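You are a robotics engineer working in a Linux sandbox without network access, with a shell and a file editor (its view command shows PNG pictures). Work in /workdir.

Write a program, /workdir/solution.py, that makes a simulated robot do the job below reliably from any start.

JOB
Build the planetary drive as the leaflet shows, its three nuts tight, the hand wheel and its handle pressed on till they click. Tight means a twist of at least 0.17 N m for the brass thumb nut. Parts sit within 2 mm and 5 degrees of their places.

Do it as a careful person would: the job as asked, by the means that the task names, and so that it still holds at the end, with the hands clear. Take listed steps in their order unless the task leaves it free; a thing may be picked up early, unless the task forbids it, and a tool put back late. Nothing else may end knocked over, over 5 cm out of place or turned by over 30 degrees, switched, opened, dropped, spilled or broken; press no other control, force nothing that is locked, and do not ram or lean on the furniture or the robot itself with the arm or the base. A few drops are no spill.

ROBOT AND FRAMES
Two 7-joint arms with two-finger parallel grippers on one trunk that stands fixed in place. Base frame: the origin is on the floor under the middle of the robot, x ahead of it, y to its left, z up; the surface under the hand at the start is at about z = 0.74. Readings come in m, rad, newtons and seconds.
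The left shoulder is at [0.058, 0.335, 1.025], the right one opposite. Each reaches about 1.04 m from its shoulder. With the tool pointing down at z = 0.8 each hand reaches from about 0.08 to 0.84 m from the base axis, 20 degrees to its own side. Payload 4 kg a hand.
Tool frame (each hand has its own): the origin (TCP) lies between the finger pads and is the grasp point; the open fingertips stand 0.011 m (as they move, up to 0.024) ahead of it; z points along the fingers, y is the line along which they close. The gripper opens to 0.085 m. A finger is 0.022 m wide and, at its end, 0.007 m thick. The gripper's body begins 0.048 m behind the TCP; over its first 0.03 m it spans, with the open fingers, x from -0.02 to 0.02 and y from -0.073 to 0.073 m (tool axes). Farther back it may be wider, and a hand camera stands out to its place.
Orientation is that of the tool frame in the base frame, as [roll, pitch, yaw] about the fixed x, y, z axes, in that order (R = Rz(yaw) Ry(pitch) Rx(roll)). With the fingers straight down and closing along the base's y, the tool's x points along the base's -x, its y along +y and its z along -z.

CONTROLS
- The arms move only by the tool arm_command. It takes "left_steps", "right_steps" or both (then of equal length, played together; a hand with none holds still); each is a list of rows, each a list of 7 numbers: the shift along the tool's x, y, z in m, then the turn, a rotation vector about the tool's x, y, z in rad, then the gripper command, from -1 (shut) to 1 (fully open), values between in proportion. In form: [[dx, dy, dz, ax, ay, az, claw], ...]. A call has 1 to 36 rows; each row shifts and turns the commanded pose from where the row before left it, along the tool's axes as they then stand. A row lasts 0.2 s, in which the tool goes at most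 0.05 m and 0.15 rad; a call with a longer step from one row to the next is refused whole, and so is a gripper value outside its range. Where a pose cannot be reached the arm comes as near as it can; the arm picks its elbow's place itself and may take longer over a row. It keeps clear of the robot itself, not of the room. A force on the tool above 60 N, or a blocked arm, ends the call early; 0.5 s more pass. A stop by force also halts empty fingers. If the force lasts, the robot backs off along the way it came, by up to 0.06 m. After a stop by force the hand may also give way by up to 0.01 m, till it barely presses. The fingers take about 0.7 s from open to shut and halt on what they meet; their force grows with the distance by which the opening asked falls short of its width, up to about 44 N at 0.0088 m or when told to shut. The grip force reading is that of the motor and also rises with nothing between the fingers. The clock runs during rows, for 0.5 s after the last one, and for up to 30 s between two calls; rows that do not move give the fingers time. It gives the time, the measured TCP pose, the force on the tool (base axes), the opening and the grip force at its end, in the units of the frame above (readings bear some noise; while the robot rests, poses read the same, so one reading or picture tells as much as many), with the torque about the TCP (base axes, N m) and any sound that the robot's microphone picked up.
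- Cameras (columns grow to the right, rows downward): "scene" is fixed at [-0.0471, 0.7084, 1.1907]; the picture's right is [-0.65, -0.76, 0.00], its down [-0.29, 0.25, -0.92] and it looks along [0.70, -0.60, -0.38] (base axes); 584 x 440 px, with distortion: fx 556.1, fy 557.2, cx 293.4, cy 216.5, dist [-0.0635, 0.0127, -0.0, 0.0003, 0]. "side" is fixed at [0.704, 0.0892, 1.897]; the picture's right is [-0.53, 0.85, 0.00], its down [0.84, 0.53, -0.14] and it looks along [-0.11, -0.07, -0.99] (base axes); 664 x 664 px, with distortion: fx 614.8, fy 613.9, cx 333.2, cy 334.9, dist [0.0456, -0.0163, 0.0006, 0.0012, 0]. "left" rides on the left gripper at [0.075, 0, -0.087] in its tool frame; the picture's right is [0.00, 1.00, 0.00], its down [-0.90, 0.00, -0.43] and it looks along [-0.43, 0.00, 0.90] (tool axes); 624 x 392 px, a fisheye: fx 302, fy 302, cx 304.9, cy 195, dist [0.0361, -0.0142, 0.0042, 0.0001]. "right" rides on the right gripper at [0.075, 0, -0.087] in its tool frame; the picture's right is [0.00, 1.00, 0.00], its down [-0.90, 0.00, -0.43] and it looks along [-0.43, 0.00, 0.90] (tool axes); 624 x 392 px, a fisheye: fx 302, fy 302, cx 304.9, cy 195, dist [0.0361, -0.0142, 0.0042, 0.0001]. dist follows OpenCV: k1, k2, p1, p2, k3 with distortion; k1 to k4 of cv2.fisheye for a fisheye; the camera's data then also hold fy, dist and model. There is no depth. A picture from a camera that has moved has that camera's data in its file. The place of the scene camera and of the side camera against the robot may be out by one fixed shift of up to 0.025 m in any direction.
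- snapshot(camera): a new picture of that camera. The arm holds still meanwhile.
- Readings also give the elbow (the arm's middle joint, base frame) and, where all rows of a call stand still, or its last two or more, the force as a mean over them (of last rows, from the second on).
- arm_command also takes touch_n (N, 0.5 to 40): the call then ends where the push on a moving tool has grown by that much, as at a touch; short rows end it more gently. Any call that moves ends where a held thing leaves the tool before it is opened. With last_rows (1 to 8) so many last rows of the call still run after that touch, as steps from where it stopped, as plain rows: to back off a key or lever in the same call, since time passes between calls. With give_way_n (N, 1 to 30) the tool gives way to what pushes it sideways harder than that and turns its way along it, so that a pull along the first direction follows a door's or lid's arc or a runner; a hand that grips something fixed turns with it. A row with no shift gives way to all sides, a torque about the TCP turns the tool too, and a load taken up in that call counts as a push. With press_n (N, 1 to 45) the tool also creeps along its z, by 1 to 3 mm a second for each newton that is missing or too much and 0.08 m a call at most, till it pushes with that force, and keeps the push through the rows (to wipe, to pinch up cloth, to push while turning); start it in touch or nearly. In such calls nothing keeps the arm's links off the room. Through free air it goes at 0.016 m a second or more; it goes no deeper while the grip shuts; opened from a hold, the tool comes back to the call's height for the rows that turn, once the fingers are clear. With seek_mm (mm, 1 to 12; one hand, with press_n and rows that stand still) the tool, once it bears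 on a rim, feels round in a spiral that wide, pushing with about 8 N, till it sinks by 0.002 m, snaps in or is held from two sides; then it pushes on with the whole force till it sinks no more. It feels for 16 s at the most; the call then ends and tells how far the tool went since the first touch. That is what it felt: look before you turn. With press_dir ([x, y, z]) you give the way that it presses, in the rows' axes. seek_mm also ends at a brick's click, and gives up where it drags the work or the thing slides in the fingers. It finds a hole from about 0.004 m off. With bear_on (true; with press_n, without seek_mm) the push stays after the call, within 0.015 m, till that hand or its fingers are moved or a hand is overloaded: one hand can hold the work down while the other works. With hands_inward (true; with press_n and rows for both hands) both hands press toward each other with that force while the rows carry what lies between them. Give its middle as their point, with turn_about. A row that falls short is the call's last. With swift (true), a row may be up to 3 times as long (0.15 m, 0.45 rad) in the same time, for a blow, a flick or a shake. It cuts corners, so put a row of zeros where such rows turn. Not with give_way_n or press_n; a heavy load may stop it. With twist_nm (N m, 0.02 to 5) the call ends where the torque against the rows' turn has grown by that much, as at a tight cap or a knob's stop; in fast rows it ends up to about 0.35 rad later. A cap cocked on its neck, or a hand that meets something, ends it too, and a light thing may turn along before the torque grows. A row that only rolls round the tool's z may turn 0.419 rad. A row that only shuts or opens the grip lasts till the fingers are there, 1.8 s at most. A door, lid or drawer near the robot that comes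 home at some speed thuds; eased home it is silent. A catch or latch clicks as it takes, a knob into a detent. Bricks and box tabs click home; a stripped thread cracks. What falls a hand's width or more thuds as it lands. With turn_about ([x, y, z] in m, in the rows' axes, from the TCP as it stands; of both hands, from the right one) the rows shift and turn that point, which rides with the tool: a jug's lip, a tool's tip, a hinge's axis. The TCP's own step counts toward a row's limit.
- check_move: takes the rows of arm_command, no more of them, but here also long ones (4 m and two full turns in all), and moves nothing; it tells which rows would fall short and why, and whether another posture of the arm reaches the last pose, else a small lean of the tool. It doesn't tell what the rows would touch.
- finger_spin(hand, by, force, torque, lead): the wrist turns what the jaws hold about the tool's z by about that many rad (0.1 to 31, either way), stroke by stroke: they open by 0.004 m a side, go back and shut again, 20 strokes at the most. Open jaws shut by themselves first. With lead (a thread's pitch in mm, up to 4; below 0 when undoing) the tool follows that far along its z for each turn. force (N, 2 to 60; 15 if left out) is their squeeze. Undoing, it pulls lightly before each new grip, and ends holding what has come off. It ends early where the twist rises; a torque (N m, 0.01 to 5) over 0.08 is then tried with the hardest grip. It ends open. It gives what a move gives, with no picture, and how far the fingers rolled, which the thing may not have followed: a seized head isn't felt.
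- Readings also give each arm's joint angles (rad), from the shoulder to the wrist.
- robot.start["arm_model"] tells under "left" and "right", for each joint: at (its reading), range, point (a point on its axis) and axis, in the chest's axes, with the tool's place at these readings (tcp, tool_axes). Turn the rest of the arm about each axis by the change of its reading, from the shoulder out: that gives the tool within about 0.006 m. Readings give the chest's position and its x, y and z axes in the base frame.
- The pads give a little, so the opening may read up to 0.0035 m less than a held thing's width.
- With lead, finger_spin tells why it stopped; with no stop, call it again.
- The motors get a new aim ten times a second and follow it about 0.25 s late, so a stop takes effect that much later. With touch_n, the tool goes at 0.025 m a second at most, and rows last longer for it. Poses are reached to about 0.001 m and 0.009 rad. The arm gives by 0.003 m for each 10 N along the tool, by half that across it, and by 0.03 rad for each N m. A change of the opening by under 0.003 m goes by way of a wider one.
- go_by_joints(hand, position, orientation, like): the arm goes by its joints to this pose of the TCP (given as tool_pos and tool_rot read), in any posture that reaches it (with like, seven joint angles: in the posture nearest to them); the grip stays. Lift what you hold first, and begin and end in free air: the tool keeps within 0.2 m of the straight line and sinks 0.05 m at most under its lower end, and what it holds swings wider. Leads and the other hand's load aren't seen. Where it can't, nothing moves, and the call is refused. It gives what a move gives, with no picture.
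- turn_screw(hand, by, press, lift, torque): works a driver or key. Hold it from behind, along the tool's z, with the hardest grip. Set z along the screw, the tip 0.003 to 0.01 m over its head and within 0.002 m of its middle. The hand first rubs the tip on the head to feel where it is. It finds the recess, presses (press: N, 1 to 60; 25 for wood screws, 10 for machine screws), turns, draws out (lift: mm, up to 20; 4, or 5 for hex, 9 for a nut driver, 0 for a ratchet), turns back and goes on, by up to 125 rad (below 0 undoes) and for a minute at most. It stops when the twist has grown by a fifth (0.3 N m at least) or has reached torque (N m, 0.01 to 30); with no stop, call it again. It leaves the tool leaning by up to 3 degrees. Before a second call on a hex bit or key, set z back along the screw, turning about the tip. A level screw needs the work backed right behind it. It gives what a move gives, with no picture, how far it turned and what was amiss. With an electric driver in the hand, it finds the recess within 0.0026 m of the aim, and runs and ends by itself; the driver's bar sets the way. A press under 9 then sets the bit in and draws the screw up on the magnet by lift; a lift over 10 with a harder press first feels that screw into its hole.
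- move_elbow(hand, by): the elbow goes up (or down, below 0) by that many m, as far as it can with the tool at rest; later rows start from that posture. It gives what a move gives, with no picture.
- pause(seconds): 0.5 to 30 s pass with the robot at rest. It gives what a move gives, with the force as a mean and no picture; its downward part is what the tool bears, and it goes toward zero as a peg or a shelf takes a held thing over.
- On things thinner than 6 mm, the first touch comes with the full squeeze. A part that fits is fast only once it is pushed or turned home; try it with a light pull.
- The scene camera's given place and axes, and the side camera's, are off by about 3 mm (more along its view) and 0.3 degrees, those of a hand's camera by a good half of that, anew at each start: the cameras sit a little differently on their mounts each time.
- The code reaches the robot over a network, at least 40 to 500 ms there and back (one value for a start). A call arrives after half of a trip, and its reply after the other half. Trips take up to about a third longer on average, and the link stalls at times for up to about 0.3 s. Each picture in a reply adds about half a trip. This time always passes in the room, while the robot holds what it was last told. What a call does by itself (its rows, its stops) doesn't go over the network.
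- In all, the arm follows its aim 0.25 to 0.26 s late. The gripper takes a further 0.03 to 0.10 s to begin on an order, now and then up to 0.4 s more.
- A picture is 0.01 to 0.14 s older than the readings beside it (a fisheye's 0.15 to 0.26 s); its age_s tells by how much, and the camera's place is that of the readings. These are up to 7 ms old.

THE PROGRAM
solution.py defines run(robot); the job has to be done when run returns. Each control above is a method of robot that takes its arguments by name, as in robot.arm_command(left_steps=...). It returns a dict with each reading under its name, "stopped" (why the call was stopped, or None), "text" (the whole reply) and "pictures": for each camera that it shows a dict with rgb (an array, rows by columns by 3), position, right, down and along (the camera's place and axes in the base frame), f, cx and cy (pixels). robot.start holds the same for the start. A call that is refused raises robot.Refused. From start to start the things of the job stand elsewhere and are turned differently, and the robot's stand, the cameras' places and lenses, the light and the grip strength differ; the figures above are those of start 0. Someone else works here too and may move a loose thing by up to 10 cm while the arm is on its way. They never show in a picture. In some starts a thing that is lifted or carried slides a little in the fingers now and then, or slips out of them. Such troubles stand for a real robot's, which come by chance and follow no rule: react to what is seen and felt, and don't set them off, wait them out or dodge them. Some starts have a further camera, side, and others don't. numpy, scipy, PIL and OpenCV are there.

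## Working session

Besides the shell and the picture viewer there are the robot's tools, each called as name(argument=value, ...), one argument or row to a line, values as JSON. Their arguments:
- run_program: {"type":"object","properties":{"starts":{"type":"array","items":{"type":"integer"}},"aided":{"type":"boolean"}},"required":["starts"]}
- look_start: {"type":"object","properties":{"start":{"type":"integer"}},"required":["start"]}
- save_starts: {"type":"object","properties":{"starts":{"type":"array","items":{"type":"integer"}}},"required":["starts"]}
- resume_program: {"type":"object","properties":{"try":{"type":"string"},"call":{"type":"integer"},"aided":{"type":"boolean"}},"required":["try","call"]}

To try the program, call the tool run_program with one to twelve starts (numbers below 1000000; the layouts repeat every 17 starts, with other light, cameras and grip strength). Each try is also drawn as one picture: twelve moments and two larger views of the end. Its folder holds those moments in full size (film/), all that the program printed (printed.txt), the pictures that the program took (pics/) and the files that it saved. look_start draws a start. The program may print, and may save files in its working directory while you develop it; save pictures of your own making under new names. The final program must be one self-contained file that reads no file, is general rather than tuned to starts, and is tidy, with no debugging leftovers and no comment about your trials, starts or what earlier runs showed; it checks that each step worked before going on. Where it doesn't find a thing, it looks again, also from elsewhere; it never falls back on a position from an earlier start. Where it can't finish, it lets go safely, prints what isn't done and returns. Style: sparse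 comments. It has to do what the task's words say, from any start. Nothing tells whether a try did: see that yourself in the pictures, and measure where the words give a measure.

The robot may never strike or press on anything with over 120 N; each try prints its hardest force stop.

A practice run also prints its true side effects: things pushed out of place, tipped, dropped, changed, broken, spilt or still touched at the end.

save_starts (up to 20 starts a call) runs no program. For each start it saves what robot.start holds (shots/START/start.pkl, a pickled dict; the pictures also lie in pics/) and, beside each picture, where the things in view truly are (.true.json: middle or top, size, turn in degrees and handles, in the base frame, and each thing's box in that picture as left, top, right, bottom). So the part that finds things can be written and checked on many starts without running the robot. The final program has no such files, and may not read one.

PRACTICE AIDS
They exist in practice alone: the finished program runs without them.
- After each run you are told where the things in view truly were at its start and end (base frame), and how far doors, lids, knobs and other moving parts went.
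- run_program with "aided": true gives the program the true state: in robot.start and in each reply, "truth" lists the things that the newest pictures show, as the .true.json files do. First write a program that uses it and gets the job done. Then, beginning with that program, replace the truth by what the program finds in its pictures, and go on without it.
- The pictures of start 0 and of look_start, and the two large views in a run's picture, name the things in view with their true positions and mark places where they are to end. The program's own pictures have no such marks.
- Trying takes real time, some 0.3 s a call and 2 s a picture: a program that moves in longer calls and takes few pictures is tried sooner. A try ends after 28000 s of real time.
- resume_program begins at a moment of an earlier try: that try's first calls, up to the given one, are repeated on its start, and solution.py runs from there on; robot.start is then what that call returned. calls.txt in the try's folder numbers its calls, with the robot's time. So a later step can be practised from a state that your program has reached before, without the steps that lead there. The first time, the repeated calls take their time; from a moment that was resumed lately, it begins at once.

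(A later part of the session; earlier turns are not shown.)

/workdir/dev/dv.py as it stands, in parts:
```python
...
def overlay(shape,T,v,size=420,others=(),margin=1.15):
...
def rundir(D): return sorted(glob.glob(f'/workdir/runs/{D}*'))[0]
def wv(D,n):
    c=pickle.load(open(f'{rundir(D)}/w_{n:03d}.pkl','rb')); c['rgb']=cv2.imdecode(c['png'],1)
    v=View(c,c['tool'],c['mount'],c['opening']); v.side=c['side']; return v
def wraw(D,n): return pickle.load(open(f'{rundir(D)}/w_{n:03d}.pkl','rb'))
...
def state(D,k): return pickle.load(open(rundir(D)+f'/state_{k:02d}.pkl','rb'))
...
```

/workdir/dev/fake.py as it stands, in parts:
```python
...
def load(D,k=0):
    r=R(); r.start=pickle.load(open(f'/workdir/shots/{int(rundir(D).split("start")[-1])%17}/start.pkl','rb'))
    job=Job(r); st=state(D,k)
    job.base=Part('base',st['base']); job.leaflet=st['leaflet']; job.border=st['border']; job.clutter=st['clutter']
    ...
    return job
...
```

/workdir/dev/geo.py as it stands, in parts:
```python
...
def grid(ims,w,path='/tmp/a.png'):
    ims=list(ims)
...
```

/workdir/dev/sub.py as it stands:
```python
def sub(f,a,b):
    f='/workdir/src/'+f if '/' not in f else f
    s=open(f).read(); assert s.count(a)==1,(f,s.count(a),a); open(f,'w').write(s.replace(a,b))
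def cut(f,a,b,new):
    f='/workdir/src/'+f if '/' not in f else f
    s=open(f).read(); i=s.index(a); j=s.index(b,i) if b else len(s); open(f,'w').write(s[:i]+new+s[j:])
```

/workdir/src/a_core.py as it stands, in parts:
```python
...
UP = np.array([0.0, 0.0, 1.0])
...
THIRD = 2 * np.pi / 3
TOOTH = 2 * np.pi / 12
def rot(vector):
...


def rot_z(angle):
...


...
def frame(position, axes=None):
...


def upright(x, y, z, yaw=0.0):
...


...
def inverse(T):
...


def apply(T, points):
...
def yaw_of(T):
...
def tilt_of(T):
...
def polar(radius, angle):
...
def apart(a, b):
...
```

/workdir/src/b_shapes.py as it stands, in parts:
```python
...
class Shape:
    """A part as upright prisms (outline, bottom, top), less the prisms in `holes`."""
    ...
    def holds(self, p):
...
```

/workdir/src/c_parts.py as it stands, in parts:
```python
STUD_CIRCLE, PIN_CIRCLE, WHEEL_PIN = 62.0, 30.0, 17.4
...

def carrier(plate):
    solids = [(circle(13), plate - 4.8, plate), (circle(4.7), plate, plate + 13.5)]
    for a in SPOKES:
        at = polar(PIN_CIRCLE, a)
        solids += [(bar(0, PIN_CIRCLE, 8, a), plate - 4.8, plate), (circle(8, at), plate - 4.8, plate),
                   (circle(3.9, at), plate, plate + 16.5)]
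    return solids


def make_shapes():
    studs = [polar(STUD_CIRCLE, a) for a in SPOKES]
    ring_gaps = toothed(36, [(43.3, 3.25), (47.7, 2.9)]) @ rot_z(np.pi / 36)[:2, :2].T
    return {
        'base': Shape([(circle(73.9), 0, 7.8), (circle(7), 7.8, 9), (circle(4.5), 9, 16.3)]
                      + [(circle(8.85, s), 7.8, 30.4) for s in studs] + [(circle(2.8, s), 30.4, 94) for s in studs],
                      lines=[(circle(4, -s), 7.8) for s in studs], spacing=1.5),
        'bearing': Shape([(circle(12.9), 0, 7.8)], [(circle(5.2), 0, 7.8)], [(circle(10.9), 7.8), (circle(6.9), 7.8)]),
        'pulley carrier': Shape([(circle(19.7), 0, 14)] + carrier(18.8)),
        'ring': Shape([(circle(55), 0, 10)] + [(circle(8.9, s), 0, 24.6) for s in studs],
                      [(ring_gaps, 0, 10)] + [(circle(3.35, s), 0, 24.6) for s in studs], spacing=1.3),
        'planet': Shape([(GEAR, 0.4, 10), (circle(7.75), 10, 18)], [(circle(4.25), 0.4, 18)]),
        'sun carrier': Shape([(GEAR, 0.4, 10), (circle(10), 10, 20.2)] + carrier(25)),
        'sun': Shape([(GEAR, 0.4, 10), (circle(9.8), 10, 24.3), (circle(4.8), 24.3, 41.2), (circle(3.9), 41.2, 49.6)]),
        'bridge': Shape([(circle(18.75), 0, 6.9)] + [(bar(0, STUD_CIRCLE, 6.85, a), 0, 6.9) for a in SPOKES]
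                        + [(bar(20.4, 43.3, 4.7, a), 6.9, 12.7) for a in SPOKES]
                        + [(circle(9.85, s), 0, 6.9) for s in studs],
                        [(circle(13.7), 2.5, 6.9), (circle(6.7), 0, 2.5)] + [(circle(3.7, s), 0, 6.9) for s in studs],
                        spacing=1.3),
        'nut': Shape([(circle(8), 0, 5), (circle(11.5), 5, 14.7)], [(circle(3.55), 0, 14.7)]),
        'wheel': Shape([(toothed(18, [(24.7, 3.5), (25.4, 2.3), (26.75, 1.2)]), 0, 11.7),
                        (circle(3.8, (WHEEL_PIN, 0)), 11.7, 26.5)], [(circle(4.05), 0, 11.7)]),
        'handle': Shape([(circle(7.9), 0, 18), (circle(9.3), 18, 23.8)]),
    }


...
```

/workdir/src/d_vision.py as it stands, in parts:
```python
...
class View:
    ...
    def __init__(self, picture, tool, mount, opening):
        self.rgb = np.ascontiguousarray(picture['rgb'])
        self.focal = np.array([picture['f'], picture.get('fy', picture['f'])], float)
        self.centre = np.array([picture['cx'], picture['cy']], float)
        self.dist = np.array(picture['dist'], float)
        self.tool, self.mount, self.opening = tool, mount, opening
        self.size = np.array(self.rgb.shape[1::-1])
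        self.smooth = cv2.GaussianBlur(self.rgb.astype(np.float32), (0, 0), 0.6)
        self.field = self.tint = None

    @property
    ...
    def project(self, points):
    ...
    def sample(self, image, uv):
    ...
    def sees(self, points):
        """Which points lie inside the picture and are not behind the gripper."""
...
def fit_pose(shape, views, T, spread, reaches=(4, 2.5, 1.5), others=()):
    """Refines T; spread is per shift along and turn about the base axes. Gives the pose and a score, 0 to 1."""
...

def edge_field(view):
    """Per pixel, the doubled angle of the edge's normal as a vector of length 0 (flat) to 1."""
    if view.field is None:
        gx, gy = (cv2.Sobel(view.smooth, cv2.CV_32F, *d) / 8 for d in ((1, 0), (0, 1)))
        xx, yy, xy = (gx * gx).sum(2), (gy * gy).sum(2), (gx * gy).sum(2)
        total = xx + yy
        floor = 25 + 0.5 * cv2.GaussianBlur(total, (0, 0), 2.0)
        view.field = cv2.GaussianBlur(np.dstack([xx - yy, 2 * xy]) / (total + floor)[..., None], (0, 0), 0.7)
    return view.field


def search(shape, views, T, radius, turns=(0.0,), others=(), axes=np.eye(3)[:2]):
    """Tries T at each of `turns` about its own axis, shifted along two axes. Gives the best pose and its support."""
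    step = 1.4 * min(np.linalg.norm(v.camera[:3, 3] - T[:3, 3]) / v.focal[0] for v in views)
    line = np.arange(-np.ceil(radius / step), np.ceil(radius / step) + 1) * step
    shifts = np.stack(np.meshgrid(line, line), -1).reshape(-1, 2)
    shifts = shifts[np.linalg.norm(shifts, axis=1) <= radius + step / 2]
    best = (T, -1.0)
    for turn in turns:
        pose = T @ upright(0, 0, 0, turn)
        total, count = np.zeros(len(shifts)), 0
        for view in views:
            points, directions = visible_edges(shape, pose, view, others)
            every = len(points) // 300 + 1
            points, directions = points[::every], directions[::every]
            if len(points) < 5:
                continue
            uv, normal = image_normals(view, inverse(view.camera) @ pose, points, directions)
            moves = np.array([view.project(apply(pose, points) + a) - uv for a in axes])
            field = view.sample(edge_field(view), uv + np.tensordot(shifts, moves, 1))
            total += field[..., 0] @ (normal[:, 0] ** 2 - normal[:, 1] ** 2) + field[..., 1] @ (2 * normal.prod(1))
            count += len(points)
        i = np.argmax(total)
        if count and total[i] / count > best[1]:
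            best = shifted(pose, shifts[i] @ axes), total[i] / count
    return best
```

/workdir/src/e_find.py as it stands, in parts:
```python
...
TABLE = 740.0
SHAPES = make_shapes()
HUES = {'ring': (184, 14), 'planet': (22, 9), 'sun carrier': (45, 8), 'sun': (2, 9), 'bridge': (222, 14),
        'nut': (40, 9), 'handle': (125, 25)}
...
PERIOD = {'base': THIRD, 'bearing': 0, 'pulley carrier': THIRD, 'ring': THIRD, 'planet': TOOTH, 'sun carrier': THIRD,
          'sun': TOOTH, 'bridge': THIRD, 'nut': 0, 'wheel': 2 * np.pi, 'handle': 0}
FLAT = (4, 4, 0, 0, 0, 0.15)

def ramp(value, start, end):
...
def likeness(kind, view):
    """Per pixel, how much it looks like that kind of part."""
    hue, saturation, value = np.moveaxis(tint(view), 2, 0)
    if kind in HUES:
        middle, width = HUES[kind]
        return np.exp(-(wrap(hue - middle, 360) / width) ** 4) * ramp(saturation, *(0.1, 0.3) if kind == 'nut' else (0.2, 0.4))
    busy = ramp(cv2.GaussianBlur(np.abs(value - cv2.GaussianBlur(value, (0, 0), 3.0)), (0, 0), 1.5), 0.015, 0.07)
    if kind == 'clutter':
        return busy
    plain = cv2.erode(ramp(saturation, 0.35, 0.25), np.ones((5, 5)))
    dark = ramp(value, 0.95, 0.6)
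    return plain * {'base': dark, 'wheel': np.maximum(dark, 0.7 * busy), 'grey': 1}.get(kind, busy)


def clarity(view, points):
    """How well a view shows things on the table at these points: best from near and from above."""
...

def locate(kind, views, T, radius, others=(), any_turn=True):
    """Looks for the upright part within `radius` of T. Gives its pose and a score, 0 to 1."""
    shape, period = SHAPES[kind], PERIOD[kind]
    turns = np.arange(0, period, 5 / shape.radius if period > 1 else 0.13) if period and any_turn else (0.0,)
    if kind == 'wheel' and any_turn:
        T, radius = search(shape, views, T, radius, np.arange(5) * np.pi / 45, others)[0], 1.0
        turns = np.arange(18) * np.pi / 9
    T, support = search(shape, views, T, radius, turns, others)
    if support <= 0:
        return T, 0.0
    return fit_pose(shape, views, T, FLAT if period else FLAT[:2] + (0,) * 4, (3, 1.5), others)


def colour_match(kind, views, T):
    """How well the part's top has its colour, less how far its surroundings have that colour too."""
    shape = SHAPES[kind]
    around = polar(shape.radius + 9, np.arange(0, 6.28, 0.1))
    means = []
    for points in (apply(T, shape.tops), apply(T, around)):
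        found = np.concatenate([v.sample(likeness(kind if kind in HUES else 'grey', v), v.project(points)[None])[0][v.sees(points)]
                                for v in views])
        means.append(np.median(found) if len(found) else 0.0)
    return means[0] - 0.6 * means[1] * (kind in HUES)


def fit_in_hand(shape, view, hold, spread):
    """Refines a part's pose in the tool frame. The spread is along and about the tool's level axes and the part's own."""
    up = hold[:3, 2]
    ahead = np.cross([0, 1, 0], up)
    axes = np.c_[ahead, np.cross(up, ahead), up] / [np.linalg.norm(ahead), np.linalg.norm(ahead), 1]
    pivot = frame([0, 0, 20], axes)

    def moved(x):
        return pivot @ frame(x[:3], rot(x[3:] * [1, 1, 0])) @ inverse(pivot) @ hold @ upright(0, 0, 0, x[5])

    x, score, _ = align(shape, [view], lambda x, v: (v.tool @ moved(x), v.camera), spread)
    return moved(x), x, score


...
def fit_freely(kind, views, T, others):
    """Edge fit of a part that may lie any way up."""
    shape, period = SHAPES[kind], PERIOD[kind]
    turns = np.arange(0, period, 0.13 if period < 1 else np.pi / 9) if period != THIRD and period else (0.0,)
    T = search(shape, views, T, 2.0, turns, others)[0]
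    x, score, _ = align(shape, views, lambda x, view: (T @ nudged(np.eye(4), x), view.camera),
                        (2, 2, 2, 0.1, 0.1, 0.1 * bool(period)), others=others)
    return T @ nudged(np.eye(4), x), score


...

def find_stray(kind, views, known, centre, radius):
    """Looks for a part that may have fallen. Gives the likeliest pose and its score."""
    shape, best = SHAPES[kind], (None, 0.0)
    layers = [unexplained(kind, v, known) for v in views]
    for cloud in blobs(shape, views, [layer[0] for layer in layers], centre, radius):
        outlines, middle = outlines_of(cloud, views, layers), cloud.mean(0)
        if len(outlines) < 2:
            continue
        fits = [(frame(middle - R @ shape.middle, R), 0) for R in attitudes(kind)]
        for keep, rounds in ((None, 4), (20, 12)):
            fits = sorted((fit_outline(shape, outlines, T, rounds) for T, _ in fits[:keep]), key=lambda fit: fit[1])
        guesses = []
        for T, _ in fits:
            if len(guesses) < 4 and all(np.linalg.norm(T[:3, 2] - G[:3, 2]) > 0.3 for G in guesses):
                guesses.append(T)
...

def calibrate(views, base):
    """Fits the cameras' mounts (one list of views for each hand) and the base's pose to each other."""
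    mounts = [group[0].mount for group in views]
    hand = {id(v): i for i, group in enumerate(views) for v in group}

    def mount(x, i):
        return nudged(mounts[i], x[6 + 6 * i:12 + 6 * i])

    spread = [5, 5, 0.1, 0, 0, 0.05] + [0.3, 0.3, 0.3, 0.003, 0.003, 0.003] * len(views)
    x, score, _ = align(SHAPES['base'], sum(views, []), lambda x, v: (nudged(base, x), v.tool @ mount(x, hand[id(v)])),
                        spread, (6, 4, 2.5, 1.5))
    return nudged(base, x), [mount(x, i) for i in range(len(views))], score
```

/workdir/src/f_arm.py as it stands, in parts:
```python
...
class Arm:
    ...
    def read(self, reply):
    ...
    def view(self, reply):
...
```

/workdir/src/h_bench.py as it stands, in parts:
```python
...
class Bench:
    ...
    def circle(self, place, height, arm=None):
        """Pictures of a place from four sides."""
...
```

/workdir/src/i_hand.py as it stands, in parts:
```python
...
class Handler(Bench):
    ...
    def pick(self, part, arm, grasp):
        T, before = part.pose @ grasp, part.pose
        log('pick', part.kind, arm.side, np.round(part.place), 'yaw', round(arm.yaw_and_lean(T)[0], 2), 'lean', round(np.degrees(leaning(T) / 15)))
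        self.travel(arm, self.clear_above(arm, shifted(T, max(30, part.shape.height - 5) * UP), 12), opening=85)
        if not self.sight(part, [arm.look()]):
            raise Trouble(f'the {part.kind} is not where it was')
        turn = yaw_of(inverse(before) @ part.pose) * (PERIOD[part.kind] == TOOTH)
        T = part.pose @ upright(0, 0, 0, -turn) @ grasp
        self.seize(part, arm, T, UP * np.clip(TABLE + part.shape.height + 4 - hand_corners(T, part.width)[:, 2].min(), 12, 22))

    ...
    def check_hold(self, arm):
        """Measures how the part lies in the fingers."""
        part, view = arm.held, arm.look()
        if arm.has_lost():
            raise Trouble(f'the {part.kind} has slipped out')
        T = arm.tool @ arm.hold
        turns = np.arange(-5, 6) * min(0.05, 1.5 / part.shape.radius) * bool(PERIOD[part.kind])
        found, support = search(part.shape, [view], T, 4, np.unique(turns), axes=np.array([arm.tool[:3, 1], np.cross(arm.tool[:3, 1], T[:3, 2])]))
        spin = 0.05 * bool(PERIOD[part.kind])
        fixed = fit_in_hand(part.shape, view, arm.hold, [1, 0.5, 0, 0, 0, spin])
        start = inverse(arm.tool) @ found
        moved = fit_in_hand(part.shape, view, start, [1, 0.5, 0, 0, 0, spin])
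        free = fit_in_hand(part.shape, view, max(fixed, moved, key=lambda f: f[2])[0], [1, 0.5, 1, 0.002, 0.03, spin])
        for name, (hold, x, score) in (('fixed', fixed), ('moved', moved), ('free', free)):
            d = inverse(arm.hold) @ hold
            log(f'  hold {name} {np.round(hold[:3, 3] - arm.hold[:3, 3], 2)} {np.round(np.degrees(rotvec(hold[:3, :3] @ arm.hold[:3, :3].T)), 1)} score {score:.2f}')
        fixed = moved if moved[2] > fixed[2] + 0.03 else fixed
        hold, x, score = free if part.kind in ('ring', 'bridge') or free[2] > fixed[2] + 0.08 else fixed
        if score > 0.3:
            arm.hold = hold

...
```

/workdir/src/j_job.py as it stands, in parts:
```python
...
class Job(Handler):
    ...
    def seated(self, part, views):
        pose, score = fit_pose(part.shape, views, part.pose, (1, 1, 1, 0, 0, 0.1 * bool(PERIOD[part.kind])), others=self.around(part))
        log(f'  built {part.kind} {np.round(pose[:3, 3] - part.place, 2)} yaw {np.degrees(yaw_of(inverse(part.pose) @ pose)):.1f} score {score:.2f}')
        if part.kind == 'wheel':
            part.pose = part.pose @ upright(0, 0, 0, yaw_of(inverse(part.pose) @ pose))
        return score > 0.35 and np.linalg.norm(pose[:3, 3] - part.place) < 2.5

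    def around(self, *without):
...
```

View /tmp/a.png

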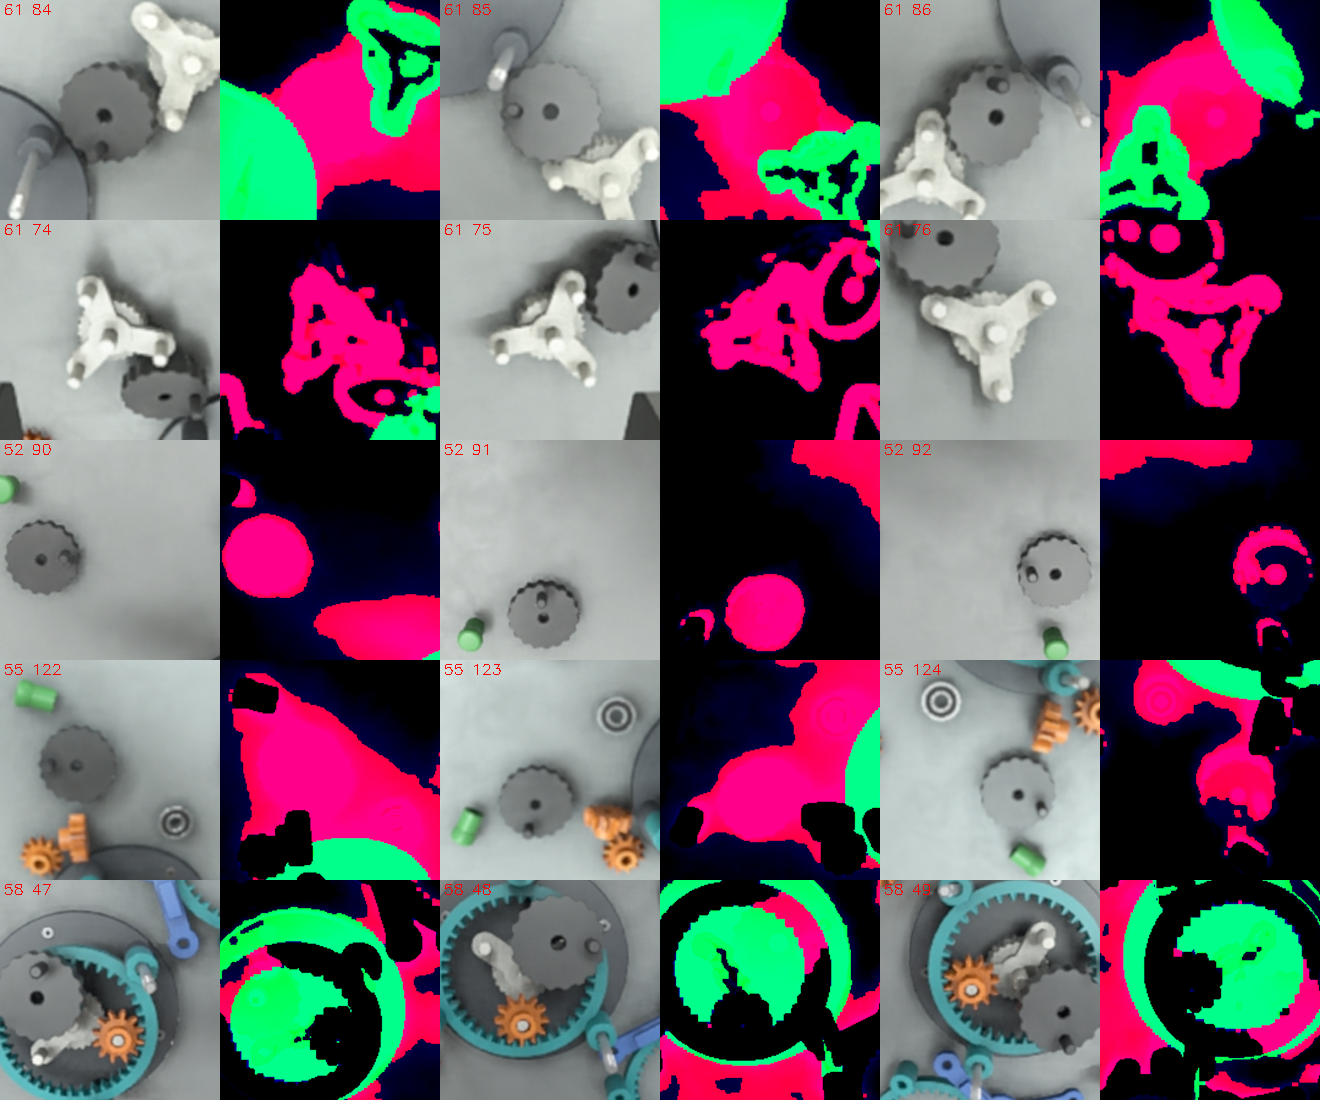

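```bash
cd /workdir; cat > /tmp/e7.py <<'EOF'
exec(open('/workdir/dev/sub.py').read())
cut('d_vision.py',"def edge_field(view):","def search(",'''def edge_field(image):
    """Per pixel, the doubled angle of the edge's normal as a vector of length 0 (flat) to 1."""
    gx, gy = (cv2.Sobel(image, cv2.CV_32F, *d) / 8 for d in ((1, 0), (0, 1)))
    xx, yy, xy = (gx * gx).sum(2), (gy * gy).sum(2), (gx * gy).sum(2)
    total = xx + yy
    floor = 25 + 0.5 * cv2.GaussianBlur(total, (0, 0), 2.0)
    return cv2.GaussianBlur(np.dstack([xx - yy, 2 * xy]) / (total + floor)[..., None], (0, 0), 0.7)


''')
sub('d_vision.py',"view.sample(edge_field(view), uv","view.sample(view.field, uv")
sub('d_vision.py',"        self.field = self.tint = None\n","        self.field, self.tint = edge_field(self.smooth), None\n")
cut('e_find.py',"def colour_match(","def fit_in_hand(",'''def colour_match(kind, views, T):
    """How well the part's top has its colour, less how far its surroundings have that colour too. Glare hides colour."""
    shape = SHAPES[kind]

    def median(points, glare):
        found = [v.sample(np.maximum(likeness(kind if kind in HUES else 'grey', v), glare * likeness('glare', v)),
                          v.project(points)[None])[0][v.sees(points)] for v in views]
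        return np.median(np.concatenate(found)) if any(map(len, found)) else 0.0

    around = apply(T, polar(shape.radius + 9, np.arange(0, 6.28, 0.1)))
    return median(apply(T, shape.tops), 0.8) - 0.6 * median(around, 0) * (kind in HUES)


''')
sub('e_find.py',"    busy = ramp(","""    if kind == 'glare':
        return np.maximum(ramp(value, 1.15, 1.3), ramp(view.smooth.min(2), 215, 235))
    busy = ramp(""")
sub('e_find.py',"'grey': 1}.get(kind, busy)","'bearing': busy, 'grey': 1,\n                    'pulley carrier': np.maximum(busy, ramp(value, 1.15, 1.3))}[kind]")
sub('e_find.py',"def calibrate(",'''def circles(radii, views, centre, radius):
    """Places, at any height, round which the views show level circles of these radii; the likeliest first."""
    line = np.arange(-radii[0] // 1 - 2, radii[0] // 1 + 4)
    x, y = np.meshgrid(line, line)
    r = np.hypot(x, y) + 1e-6
    weight = sum(np.exp(-((r - each) / 1.3) ** 2) / np.sqrt(each) for each in radii)
    kernels = (x * x - y * y) * weight / r ** 2, 2 * x * y * weight / r ** 2
    line = np.arange(-radius, radius, 1.0)
    x, y = np.meshgrid(centre[0] + line, centre[1] + line)
    heights, matches = TABLE + np.arange(6, 130, 3.0), []
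    for z in heights:
        field = sum(edge_field(v.sample(v.smooth, v.project(np.dstack([x, y, np.full_like(x, z)])))) for v in views)
        matches.append(sum(cv2.filter2D(field[..., i], -1, kernels[i], borderType=cv2.BORDER_CONSTANT) for i in (0, 1)))
    best = np.max(matches, axis=0)
    tops = best == cv2.dilate(best, np.ones((15, 15)))
    return np.c_[x[tops], y[tops], heights[np.argmax(matches, axis=0)[tops]]][np.argsort(-best[tops])]


def find_disc(kind, views, known, centre, radius):
    """As find_stray, for the grey discs, which do not stand out by their colour."""
    shape, (thickness, radii), best = SHAPES[kind], DISCS[kind], (None, 0.0)
    leans = [np.zeros(3), *polar(0.2, np.arange(6) * np.pi / 3), *polar(0.42, np.arange(10) * np.pi / 5), *polar(0.65, np.arange(12) * np.pi / 6)]
    for place in circles(radii, views, centre, radius)[:8]:
        near = [v for v in views if v.sees(place[None])[0]]
        others = [(SHAPES[k], T) for k, T in known if apart(T[:3, 3], place) < SHAPES[k].radius + shape.radius + 20]
        poses = [frame(place, rot(lean)) @ upright(0, 0, -thickness) for lean in leans]
        if len(near) < 2 or colour_match(kind, near, poses[0]) < 0.5:
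            continue
        T = max((search(shape, near, T, 3.0) for T in poses), key=lambda found: found[1])[0]
        pose, score = fit_freely(kind, near, T, others)
        skin = apply(pose, shape.skin)
        inside = np.mean(sum(other.holds(apply(inverse(P), skin)) for other, P in others) + (skin[:, 2] < TABLE))
        log(f'    disc {kind} at {np.round(place)} tilt {np.degrees(tilt_of(pose)):.0f} low {skin[:, 2].min() - TABLE:.1f} inside {inside:.2f} score {score:.2f}')
        best = max(best, (pose, score - inside), key=lambda found: found[1])
    return best


def calibrate(''')
sub('e_find.py',"FLAT = (","# Thickness, and radii of the circles on top.\nDISCS = {'wheel': (11.7, (26.0, 4.0)), 'bearing': (7.8, (12.9, 10.9, 6.9, 5.2))}\nFLAT = (")
EOF
python /tmp/e7.py; cat > /tmp/a.py <<'EOF'
exec(open('/workdir/dev/dv.py').read())
import time
np.set_printoptions(suppress=True)
def log(*a): print(*a)
S=[('026_start61','wheel',[74,75,76,77],[602,269,740]),('026_start61','wheel',[84,85,86,87],[575,183,740])]
for D in ('025_start52','025_start55','025_start58'):
    for s in pickle.load(open(rundir(D)+'/samples.pkl','rb')):
        if s['kind'] in DISCS: S.append((D,s['kind'],s['views'][:4],s['centre']))
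ims=[]
for D,kind,ns,c in S:
    vs=[wv(D,n) for n in ns]; known=[k for k in wraw(D,ns[0])['parts'] if not (k[0]==kind=='wheel')]
    t=time.time(); T,sc=find_disc(kind,vs,known,np.array(c,float),140); print(D,kind,round(sc,2),f'{time.time()-t:.0f}s')
    if T is not None: ims+=[overlay(SHAPES[kind],T,v,200,margin=1.4) for v in vs[:3:2]]
grid(ims,6)
EOF
python /tmp/a.py
```

```text
    disc wheel at [575. 183. 761.] tilt 21 low 1.5 inside 0.00 score 0.55
    disc wheel at [716. 258. 776.] tilt 41 low 13.7 inside 0.00 score 0.12
    disc wheel at [646. 144. 749.] tilt 39 low -18.5 inside 0.60 score 0.13
    disc wheel at [705. 253. 788.] tilt 16 low 29.3 inside 0.00 score 0.16
    disc wheel at [623. 146. 752.] tilt 40 low -12.4 inside 0.43 score 0.13
    disc wheel at [553. 230. 773.] tilt 16 low 14.6 inside 0.09 score 0.22
    disc wheel at [701. 308. 764.] tilt 18 low 4.2 inside 0.15 score 0.13
026_start61 wheel 0.55 10s
    disc wheel at [575. 183. 761.] tilt 21 low 1.2 inside 0.00 score 0.50
    disc wheel at [466. 147. 758.] tilt 17 low 0.5 inside 0.10 score 0.15
    disc wheel at [554. 229. 776.] tilt 39 low 6.1 inside 0.18 score 0.22
    disc wheel at [554.  91. 749.] tilt 1 low -2.7 inside 0.52 score 0.12
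    disc wheel at [479. 141. 749.] tilt 33 low -18.5 inside 0.56 score 0.16
    disc wheel at [616.  91. 758.] tilt 12 low 0.7 inside 0.30 score 0.08
    disc wheel at [482. 149. 752.] tilt 27 low -12.9 inside 0.43 score 0.15
026_start61 wheel 0.5 9s
    disc bearing at [476. -59. 749.] tilt 2 low 0.6 inside 0.00 score 0.75
    disc bearing at [448. -88. 755.] tilt 8 low 5.2 inside 0.00 score 0.28
    disc bearing at [457. -62. 803.] tilt 39 low 47.6 inside 0.00 score 0.20
    disc bearing at [551. -11. 752.] tilt 15 low 2.7 inside 0.25 score 0.15
    disc bearing at [561.  26. 746.] tilt 29 low -11.6 inside 0.85 score 0.27
    disc bearing at [582. -63. 749.] tilt 14 low 0.7 inside 0.65 score 0.50
025_start52 bearing 0.75 5s
    disc wheel at [ 514. -218.  755.] tilt 1 low 1.2 inside 0.00 score 0.55
    disc wheel at [ 376. -272.  755.] tilt 39 low -9.1 inside 0.21 score 0.09
    disc wheel at [448. -87. 755.] tilt 40 low -10.5 inside 0.16 score 0.10
    disc wheel at [477. -59. 749.] tilt 43 low -17.9 inside 0.35 score 0.15
    disc wheel at [583. -48. 746.] tilt 27 low -14.6 inside 0.70 score 0.33
    disc wheel at [573. -36. 746.] tilt 25 low -14.4 inside 0.73 score 0.24
    disc wheel at [ 390. -260.  758.] tilt 35 low -5.2 inside 0.12 score 0.11
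025_start52 wheel 0.55 8s
    disc bearing at [517.  68. 749.] tilt 5 low 0.6 inside 0.00 score 0.54
    disc bearing at [616.  92. 770.] tilt 38 low 13.8 inside 0.78 score 0.27
    disc bearing at [666.  -3. 746.] tilt 17 low -4.7 inside 0.24 score 0.17
025_start55 bearing 0.54 4s
    disc wheel at [518. -15. 752.] tilt 1 low 0.9 inside 0.00 score 0.46
    disc wheel at [453.  86. 758.] tilt 4 low 5.3 inside 0.00 score 0.12
    disc wheel at [596. -92. 755.] tilt 42 low -14.0 inside 0.24 score 0.11
    disc wheel at [518.  69. 746.] tilt 46 low -20.3 inside 0.40 score 0.16
    disc wheel at [598.  -1. 758.] tilt 27 low -3.8 inside 0.05 score 0.16
    disc wheel at [588.  79. 788.] tilt 35 low 23.4 inside 0.08 score 0.22
    disc wheel at [ 646. -119.  758.] tilt 40 low -6.6 inside 0.07 score 0.16
025_start55 wheel 0.46 8s
    disc wheel at [584.  82. 794.] tilt 4 low 41.6 inside 0.01 score 0.55
    disc wheel at [725. 122. 758.] tilt 38 low -7.8 inside 0.19 score 0.11
    disc wheel at [544. 220. 749.] tilt 12 low -6.0 inside 0.21 score 0.13
    disc wheel at [479.  60. 779.] tilt 16 low 20.7 inside 0.07 score 0.22
    disc wheel at [573.  69. 767.] tilt 36 low 1.5 inside 0.13 score 0.16
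    disc wheel at [494. 118. 749.] tilt 39 low -16.0 inside 0.31 score 0.14
025_start58 wheel 0.54 8s
```

View /tmp/a.png

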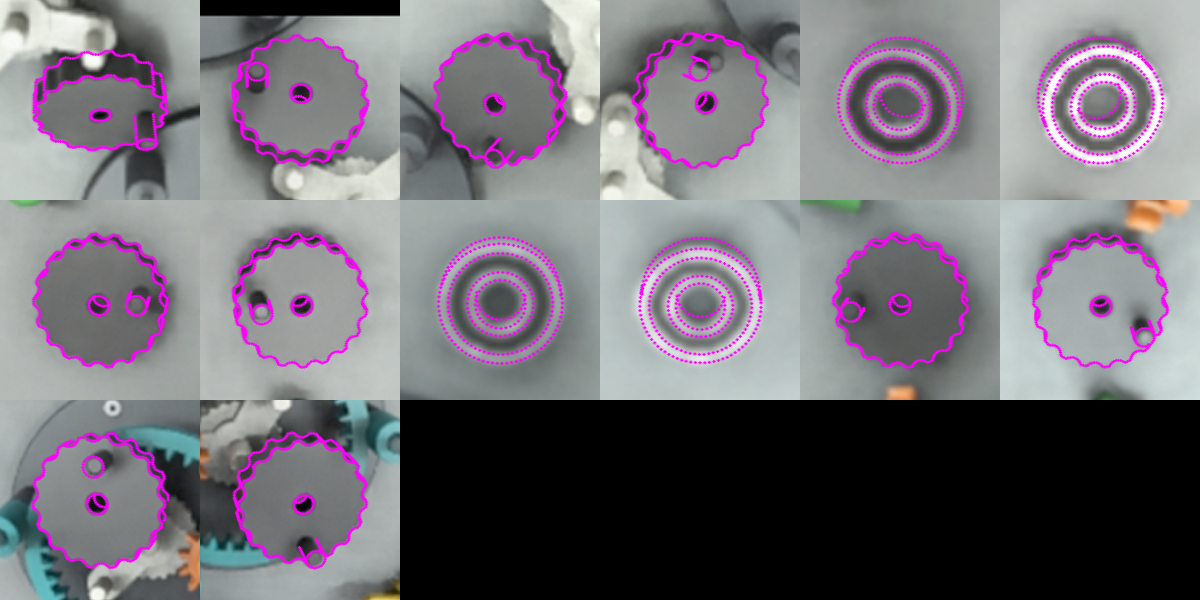

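```bash
cd /workdir; cat > /tmp/a.py <<'EOF'
exec(open('/workdir/dev/dv.py').read())
np.set_printoptions(suppress=True)
def log(*a): pass
PIN=Shape([(circle(3.8,(WHEEL_PIN,0)),11.7,26.5)])
S=[('026_start61','wheel',[74,75,76,77],[575,183,740]),('026_start61','wheel',[84,85,86,87],[575,183,740]),('025_start52','wheel',[90,91,92,93],[514,-218,740]),('025_start55','wheel',[122,123,124,125],[518,-15,740]),('025_start58','wheel',[47,48,49,50],[584,82,740])]
for D,kind,ns,c in S:
    vs=[wv(D,n) for n in ns]; known=[k for k in wraw(D,ns[0])['parts'] if k[0]!='wheel']
    T,sc=find_disc(kind,vs,known,np.array(c,float),45)
    P,s=search(PIN,vs,T,1.0,np.arange(0,6.28,0.06)); a=yaw_of(inverse(T)@P)
    out=f'{D} turn {np.degrees(a):.0f} all {s:.2f}/{search(PIN,vs,P,1.0,np.arange(0.6,5.7,0.06))[1]:.2f}'
    for v in vs: out+=f'  {search(PIN,[v],P,1.0,np.arange(-0.12,0.13,0.06))[1]:.2f}/{search(PIN,[v],P,1.0,np.arange(0.6,5.7,0.06))[1]:.2f}'
    print(out)
# survey views
for D in ('021_start35','021_start36','021_start39','021_start42','021_start43','021_start48','026_start61','026_start64','026_start67'):
    T=[p for k,p in state(D,0)['loose'] if k=='wheel'][0]; vs=[wv(D,n) for n in range(1,18)]
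    vs=sorted(vs,key=lambda v:-clarity(v,T[:3,3]+polar(19,np.arange(6))).mean())[:3]
    P,s=search(PIN,vs,T,1.0,np.arange(0,6.28,0.06)); print(D,f'turn {np.degrees(yaw_of(inverse(T)@P)):.0f} {s:.2f}/{search(PIN,vs,P,1.0,np.arange(0.6,5.7,0.06))[1]:.2f}')
EOF
python /tmp/a.py
```

```text
026_start61 turn 3 all 0.35/0.05  0.34/0.08  0.39/0.26  0.41/0.08  0.30/0.24
026_start61 turn -23 all 0.35/0.03  0.24/0.06  0.36/0.08  0.42/0.15  0.43/0.12
025_start52 turn -2 all 0.36/0.04  0.27/0.08  0.40/0.10  0.50/0.07  0.39/0.11
025_start55 turn -6 all 0.32/0.04  0.19/0.04  0.32/0.13  0.43/0.09  0.39/0.08
025_start58 turn -6 all 0.45/0.06  0.48/0.12  0.40/0.11  0.44/0.08  0.48/0.19
021_start35 turn 17 0.10/0.06
021_start36 turn 3 0.30/0.04
021_start39 turn -123 0.26/0.05
021_start42 turn -9 0.20/0.03
021_start43 turn 7 0.27/0.07
021_start48 turn -9 0.23/0.07
026_start61 turn -137 0.29/0.08
026_start64 turn 141 0.20/0.08
026_start67 turn 151 0.16/0.07
```

```bash
cd /workdir; cat > /tmp/e8.py <<'EOF'
exec(open('/workdir/dev/sub.py').read())
sub('c_parts.py',"                        (circle(3.8, (WHEEL_PIN, 0)), 11.7, 26.5)], [","                        PIN], [")
sub('c_parts.py',"\n\n\ndef carrier(plate):","\nPIN = circle(3.8, (WHEEL_PIN, 0)), 11.7, 26.5\n\n\ndef carrier(plate):")
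sub('c_parts.py',"        'handle': Shape(","        'pin': Shape([PIN]),\n        'handle': Shape(")
cut('e_find.py',"def locate(","def colour_match(",'''def face_pin(views, T):
    """The wheel at T, turned so that its pin is where the views show it, and how well they show it."""
    near, anywhere = (search(SHAPES['pin'], views, T, 1.0, np.arange(-most, most, 0.06)) for most in (0.27, np.pi))
    found, support = anywhere if anywhere[1] > near[1] + 0.06 else near
    x, y, _ = apply(inverse(T) @ found, [WHEEL_PIN, 0, 0])
    return T @ upright(0, 0, 0, np.arctan2(y, x)), support


def locate(kind, views, T, radius, others=(), any_turn=True):
    """Looks for the upright part within `radius` of T. Gives its pose and a score, 0 to 1."""
    shape, period = SHAPES[kind], PERIOD[kind]
    turns = np.arange(0, period, 5 / shape.radius if period > 1 else 0.13) if period and any_turn else (0.0,)
    T, support = search(shape, views, T, radius, np.arange(-2, 3) * np.pi / 45 if kind == 'wheel' else turns, others)
    if support <= 0:
        return T, 0.0
    if kind == 'wheel':
        T = face_pin(views, T)[0]
    return fit_pose(shape, views, T, FLAT if period else FLAT[:2] + (0,) * 4, (3, 1.5), others)


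''')
sub('e_find.py',"""    turns = np.arange(0, period, 0.13 if period < 1 else np.pi / 9) if period != THIRD and period else (0.0,)
""","""    turns = np.arange(0, period, 0.13) if period == TOOTH else (0.0,)
""")
sub('e_find.py',"""        pose, score = fit_freely(kind, near, T, others)
        skin""","""        if kind == 'wheel':
            T, support = face_pin(near, T)
            if support < 0.16:
                T = T @ frame(thickness * UP, rot_z(np.arctan2(T[2, 1], T[2, 0])) @ rot([np.pi, 0, 0]))
        pose, score = fit_freely(kind, near, T, others)
        skin""")
sub('e_find.py','''    """Looks for a part that may have fallen. Gives the likeliest pose and its score."""
    shape, best = SHAPES[kind], (None, 0.0)
''','''    """Looks for a part that may have fallen. Gives the likeliest pose and its score."""
    shape = SHAPES[kind]
    best = find_disc(kind, views, known, centre, radius) if kind in DISCS else (None, 0.0)
    if best[1] > 0.35:
        return best
''')
s=open('/workdir/src/e_find.py').read()
i=s.index("def circles("); j=s.index("def calibrate("); blk=s[i:j]; s=s[:i]+s[j:]
s=s.replace("def find_stray(",blk.replace('"""As find_stray, for the grey discs, which do not stand out by their colour."""','"""Looks for a fallen grey disc, which does not stand out by its colour. Gives the likeliest pose and its score."""')+"def find_stray(")
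open('/workdir/src/e_find.py','w').write(s)
sub('i_hand.py',"* (PERIOD[part.kind] == TOOTH)\n","* (PERIOD[part.kind] != THIRD)\n")
sub('i_hand.py',"        T = arm.tool @ arm.hold\n        turns","""        if part.kind == 'wheel':
            arm.hold = inverse(arm.tool) @ face_pin([view], arm.tool @ arm.hold)[0]
        T = arm.tool @ arm.hold
        turns""")
EOF
python /tmp/e8.py; cat > /tmp/a.py <<'EOF'
exec(open('/workdir/dev/dv.py').read())
np.set_printoptions(suppress=True)
def log(*a): pass
ims=[]
for D in ('020','021_start35','021_start36','021_start48'):
    fs=sorted(glob.glob(rundir(D)+'/w_*.pkl')); ns=[int(f[-7:-4]) for f in fs][-8:]
    k=[n for n in ns if wraw(D,n)['held']=='wheel']
    if not k: continue
    n=k[-1]
    for m in (n-1,n,n+1):
        v=wv(D,m); c=wraw(D,m); T=v.tool@c['hold'] if c['held'] else [p for q,p in c['parts'] if q=='wheel'][0]
        if m==n-1: T=locate('wheel',[v],T@upright(0,0,0,2.0),9,any_turn=False)[0]
        P,s=face_pin([v],T@upright(0,0,0,1.0)); F,sc=fit_pose(SHAPES['wheel'],[v],P,(1,1,1,0,0,0.1))
        print(D,m,f"turn {np.degrees(yaw_of(inverse(T)@P)):.1f} fit {np.degrees(yaw_of(inverse(T)@F)):.1f} sc {sc:.2f} pin {s:.2f}/{search(SHAPES['pin'],[v],P,1.0,np.arange(0.6,5.7,0.06))[1]:.2f}")
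        ims.append(overlay(SHAPES['wheel'],F,v,220,margin=1.2))
grid(ims,6)
EOF
python /tmp/a.py
```

```text
020 5 turn -2.4 fit -0.0 sc 0.45 pin 0.31/0.11
020 6 turn -2.2 fit -0.3 sc 0.35 pin 0.21/0.10
020 7 turn -2.9 fit 0.1 sc 0.37 pin 0.27/0.08
021_start35 74 turn -2.3 fit 0.2 sc 0.52 pin 0.37/0.08
021_start35 75 turn 0.4 fit 0.7 sc 0.48 pin 0.47/0.22
021_start35 76 turn 1.1 fit 0.0 sc 0.55 pin 0.53/0.17
021_start36 76 turn -3.6 fit -0.3 sc 0.59 pin 0.42/0.07
021_start36 77 turn -5.6 fit -0.6 sc 0.45 pin 0.30/0.10
021_start36 78 turn -2.4 fit -0.2 sc 0.50 pin 0.37/0.09
021_start48 83 turn -2.4 fit 0.1 sc 0.53 pin 0.37/0.07
021_start48 84 turn -2.3 fit 0.1 sc 0.44 pin 0.53/0.19
021_start48 85 turn -1.7 fit -0.1 sc 0.48 pin 0.54/0.16
```

View /tmp/a.png

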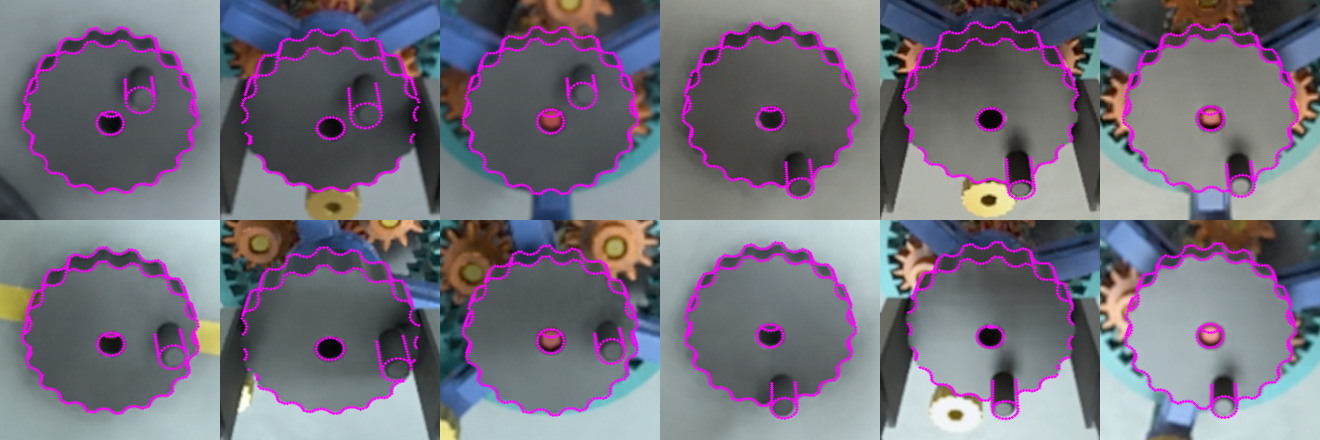

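```bash
cd /workdir; cat > /tmp/a.py <<'EOF'
exec(open('/workdir/dev/dv.py').read())
ims=[]
for D in ('021_start35','021_start36','021_start39','021_start42','021_start43','021_start48','026_start61','026_start64','026_start66','026_start67'):
    vs=[wv(D,n) for n in range(1,18)]; base=[p for k,p in wraw(D,17)['parts'] if k=='base'][0]
    x,y=np.meshgrid(np.arange(1100,150,-3.),np.arange(750,-750,-3.),indexing='ij'); P=np.dstack([x,y,np.full_like(x,740)])
    W=np.array([clarity(v,P) for v in vs])**4; im=sum(w[...,None]*v.sample(v.smooth,v.project(P)) for v,w in zip(vs,W))/(W.sum(0)[...,None]+1e-20)
    im=im.astype(np.uint8)
    for X in (1000,300): cv2.line(im,(0,int((1100-X)/3)),(500,int((1100-X)/3)),(255,0,0),1)
    cv2.putText(im,f'{D[-2:]} {base[0,3]:.0f} {base[1,3]:.0f}',(3,310),0,0.5,(255,0,0),1); ims.append(cv2.resize(im,None,fx=0.7,fy=0.7,interpolation=cv2.INTER_AREA))
grid(ims,4)
EOF
python /tmp/a.py
```

```text
(no output)
```

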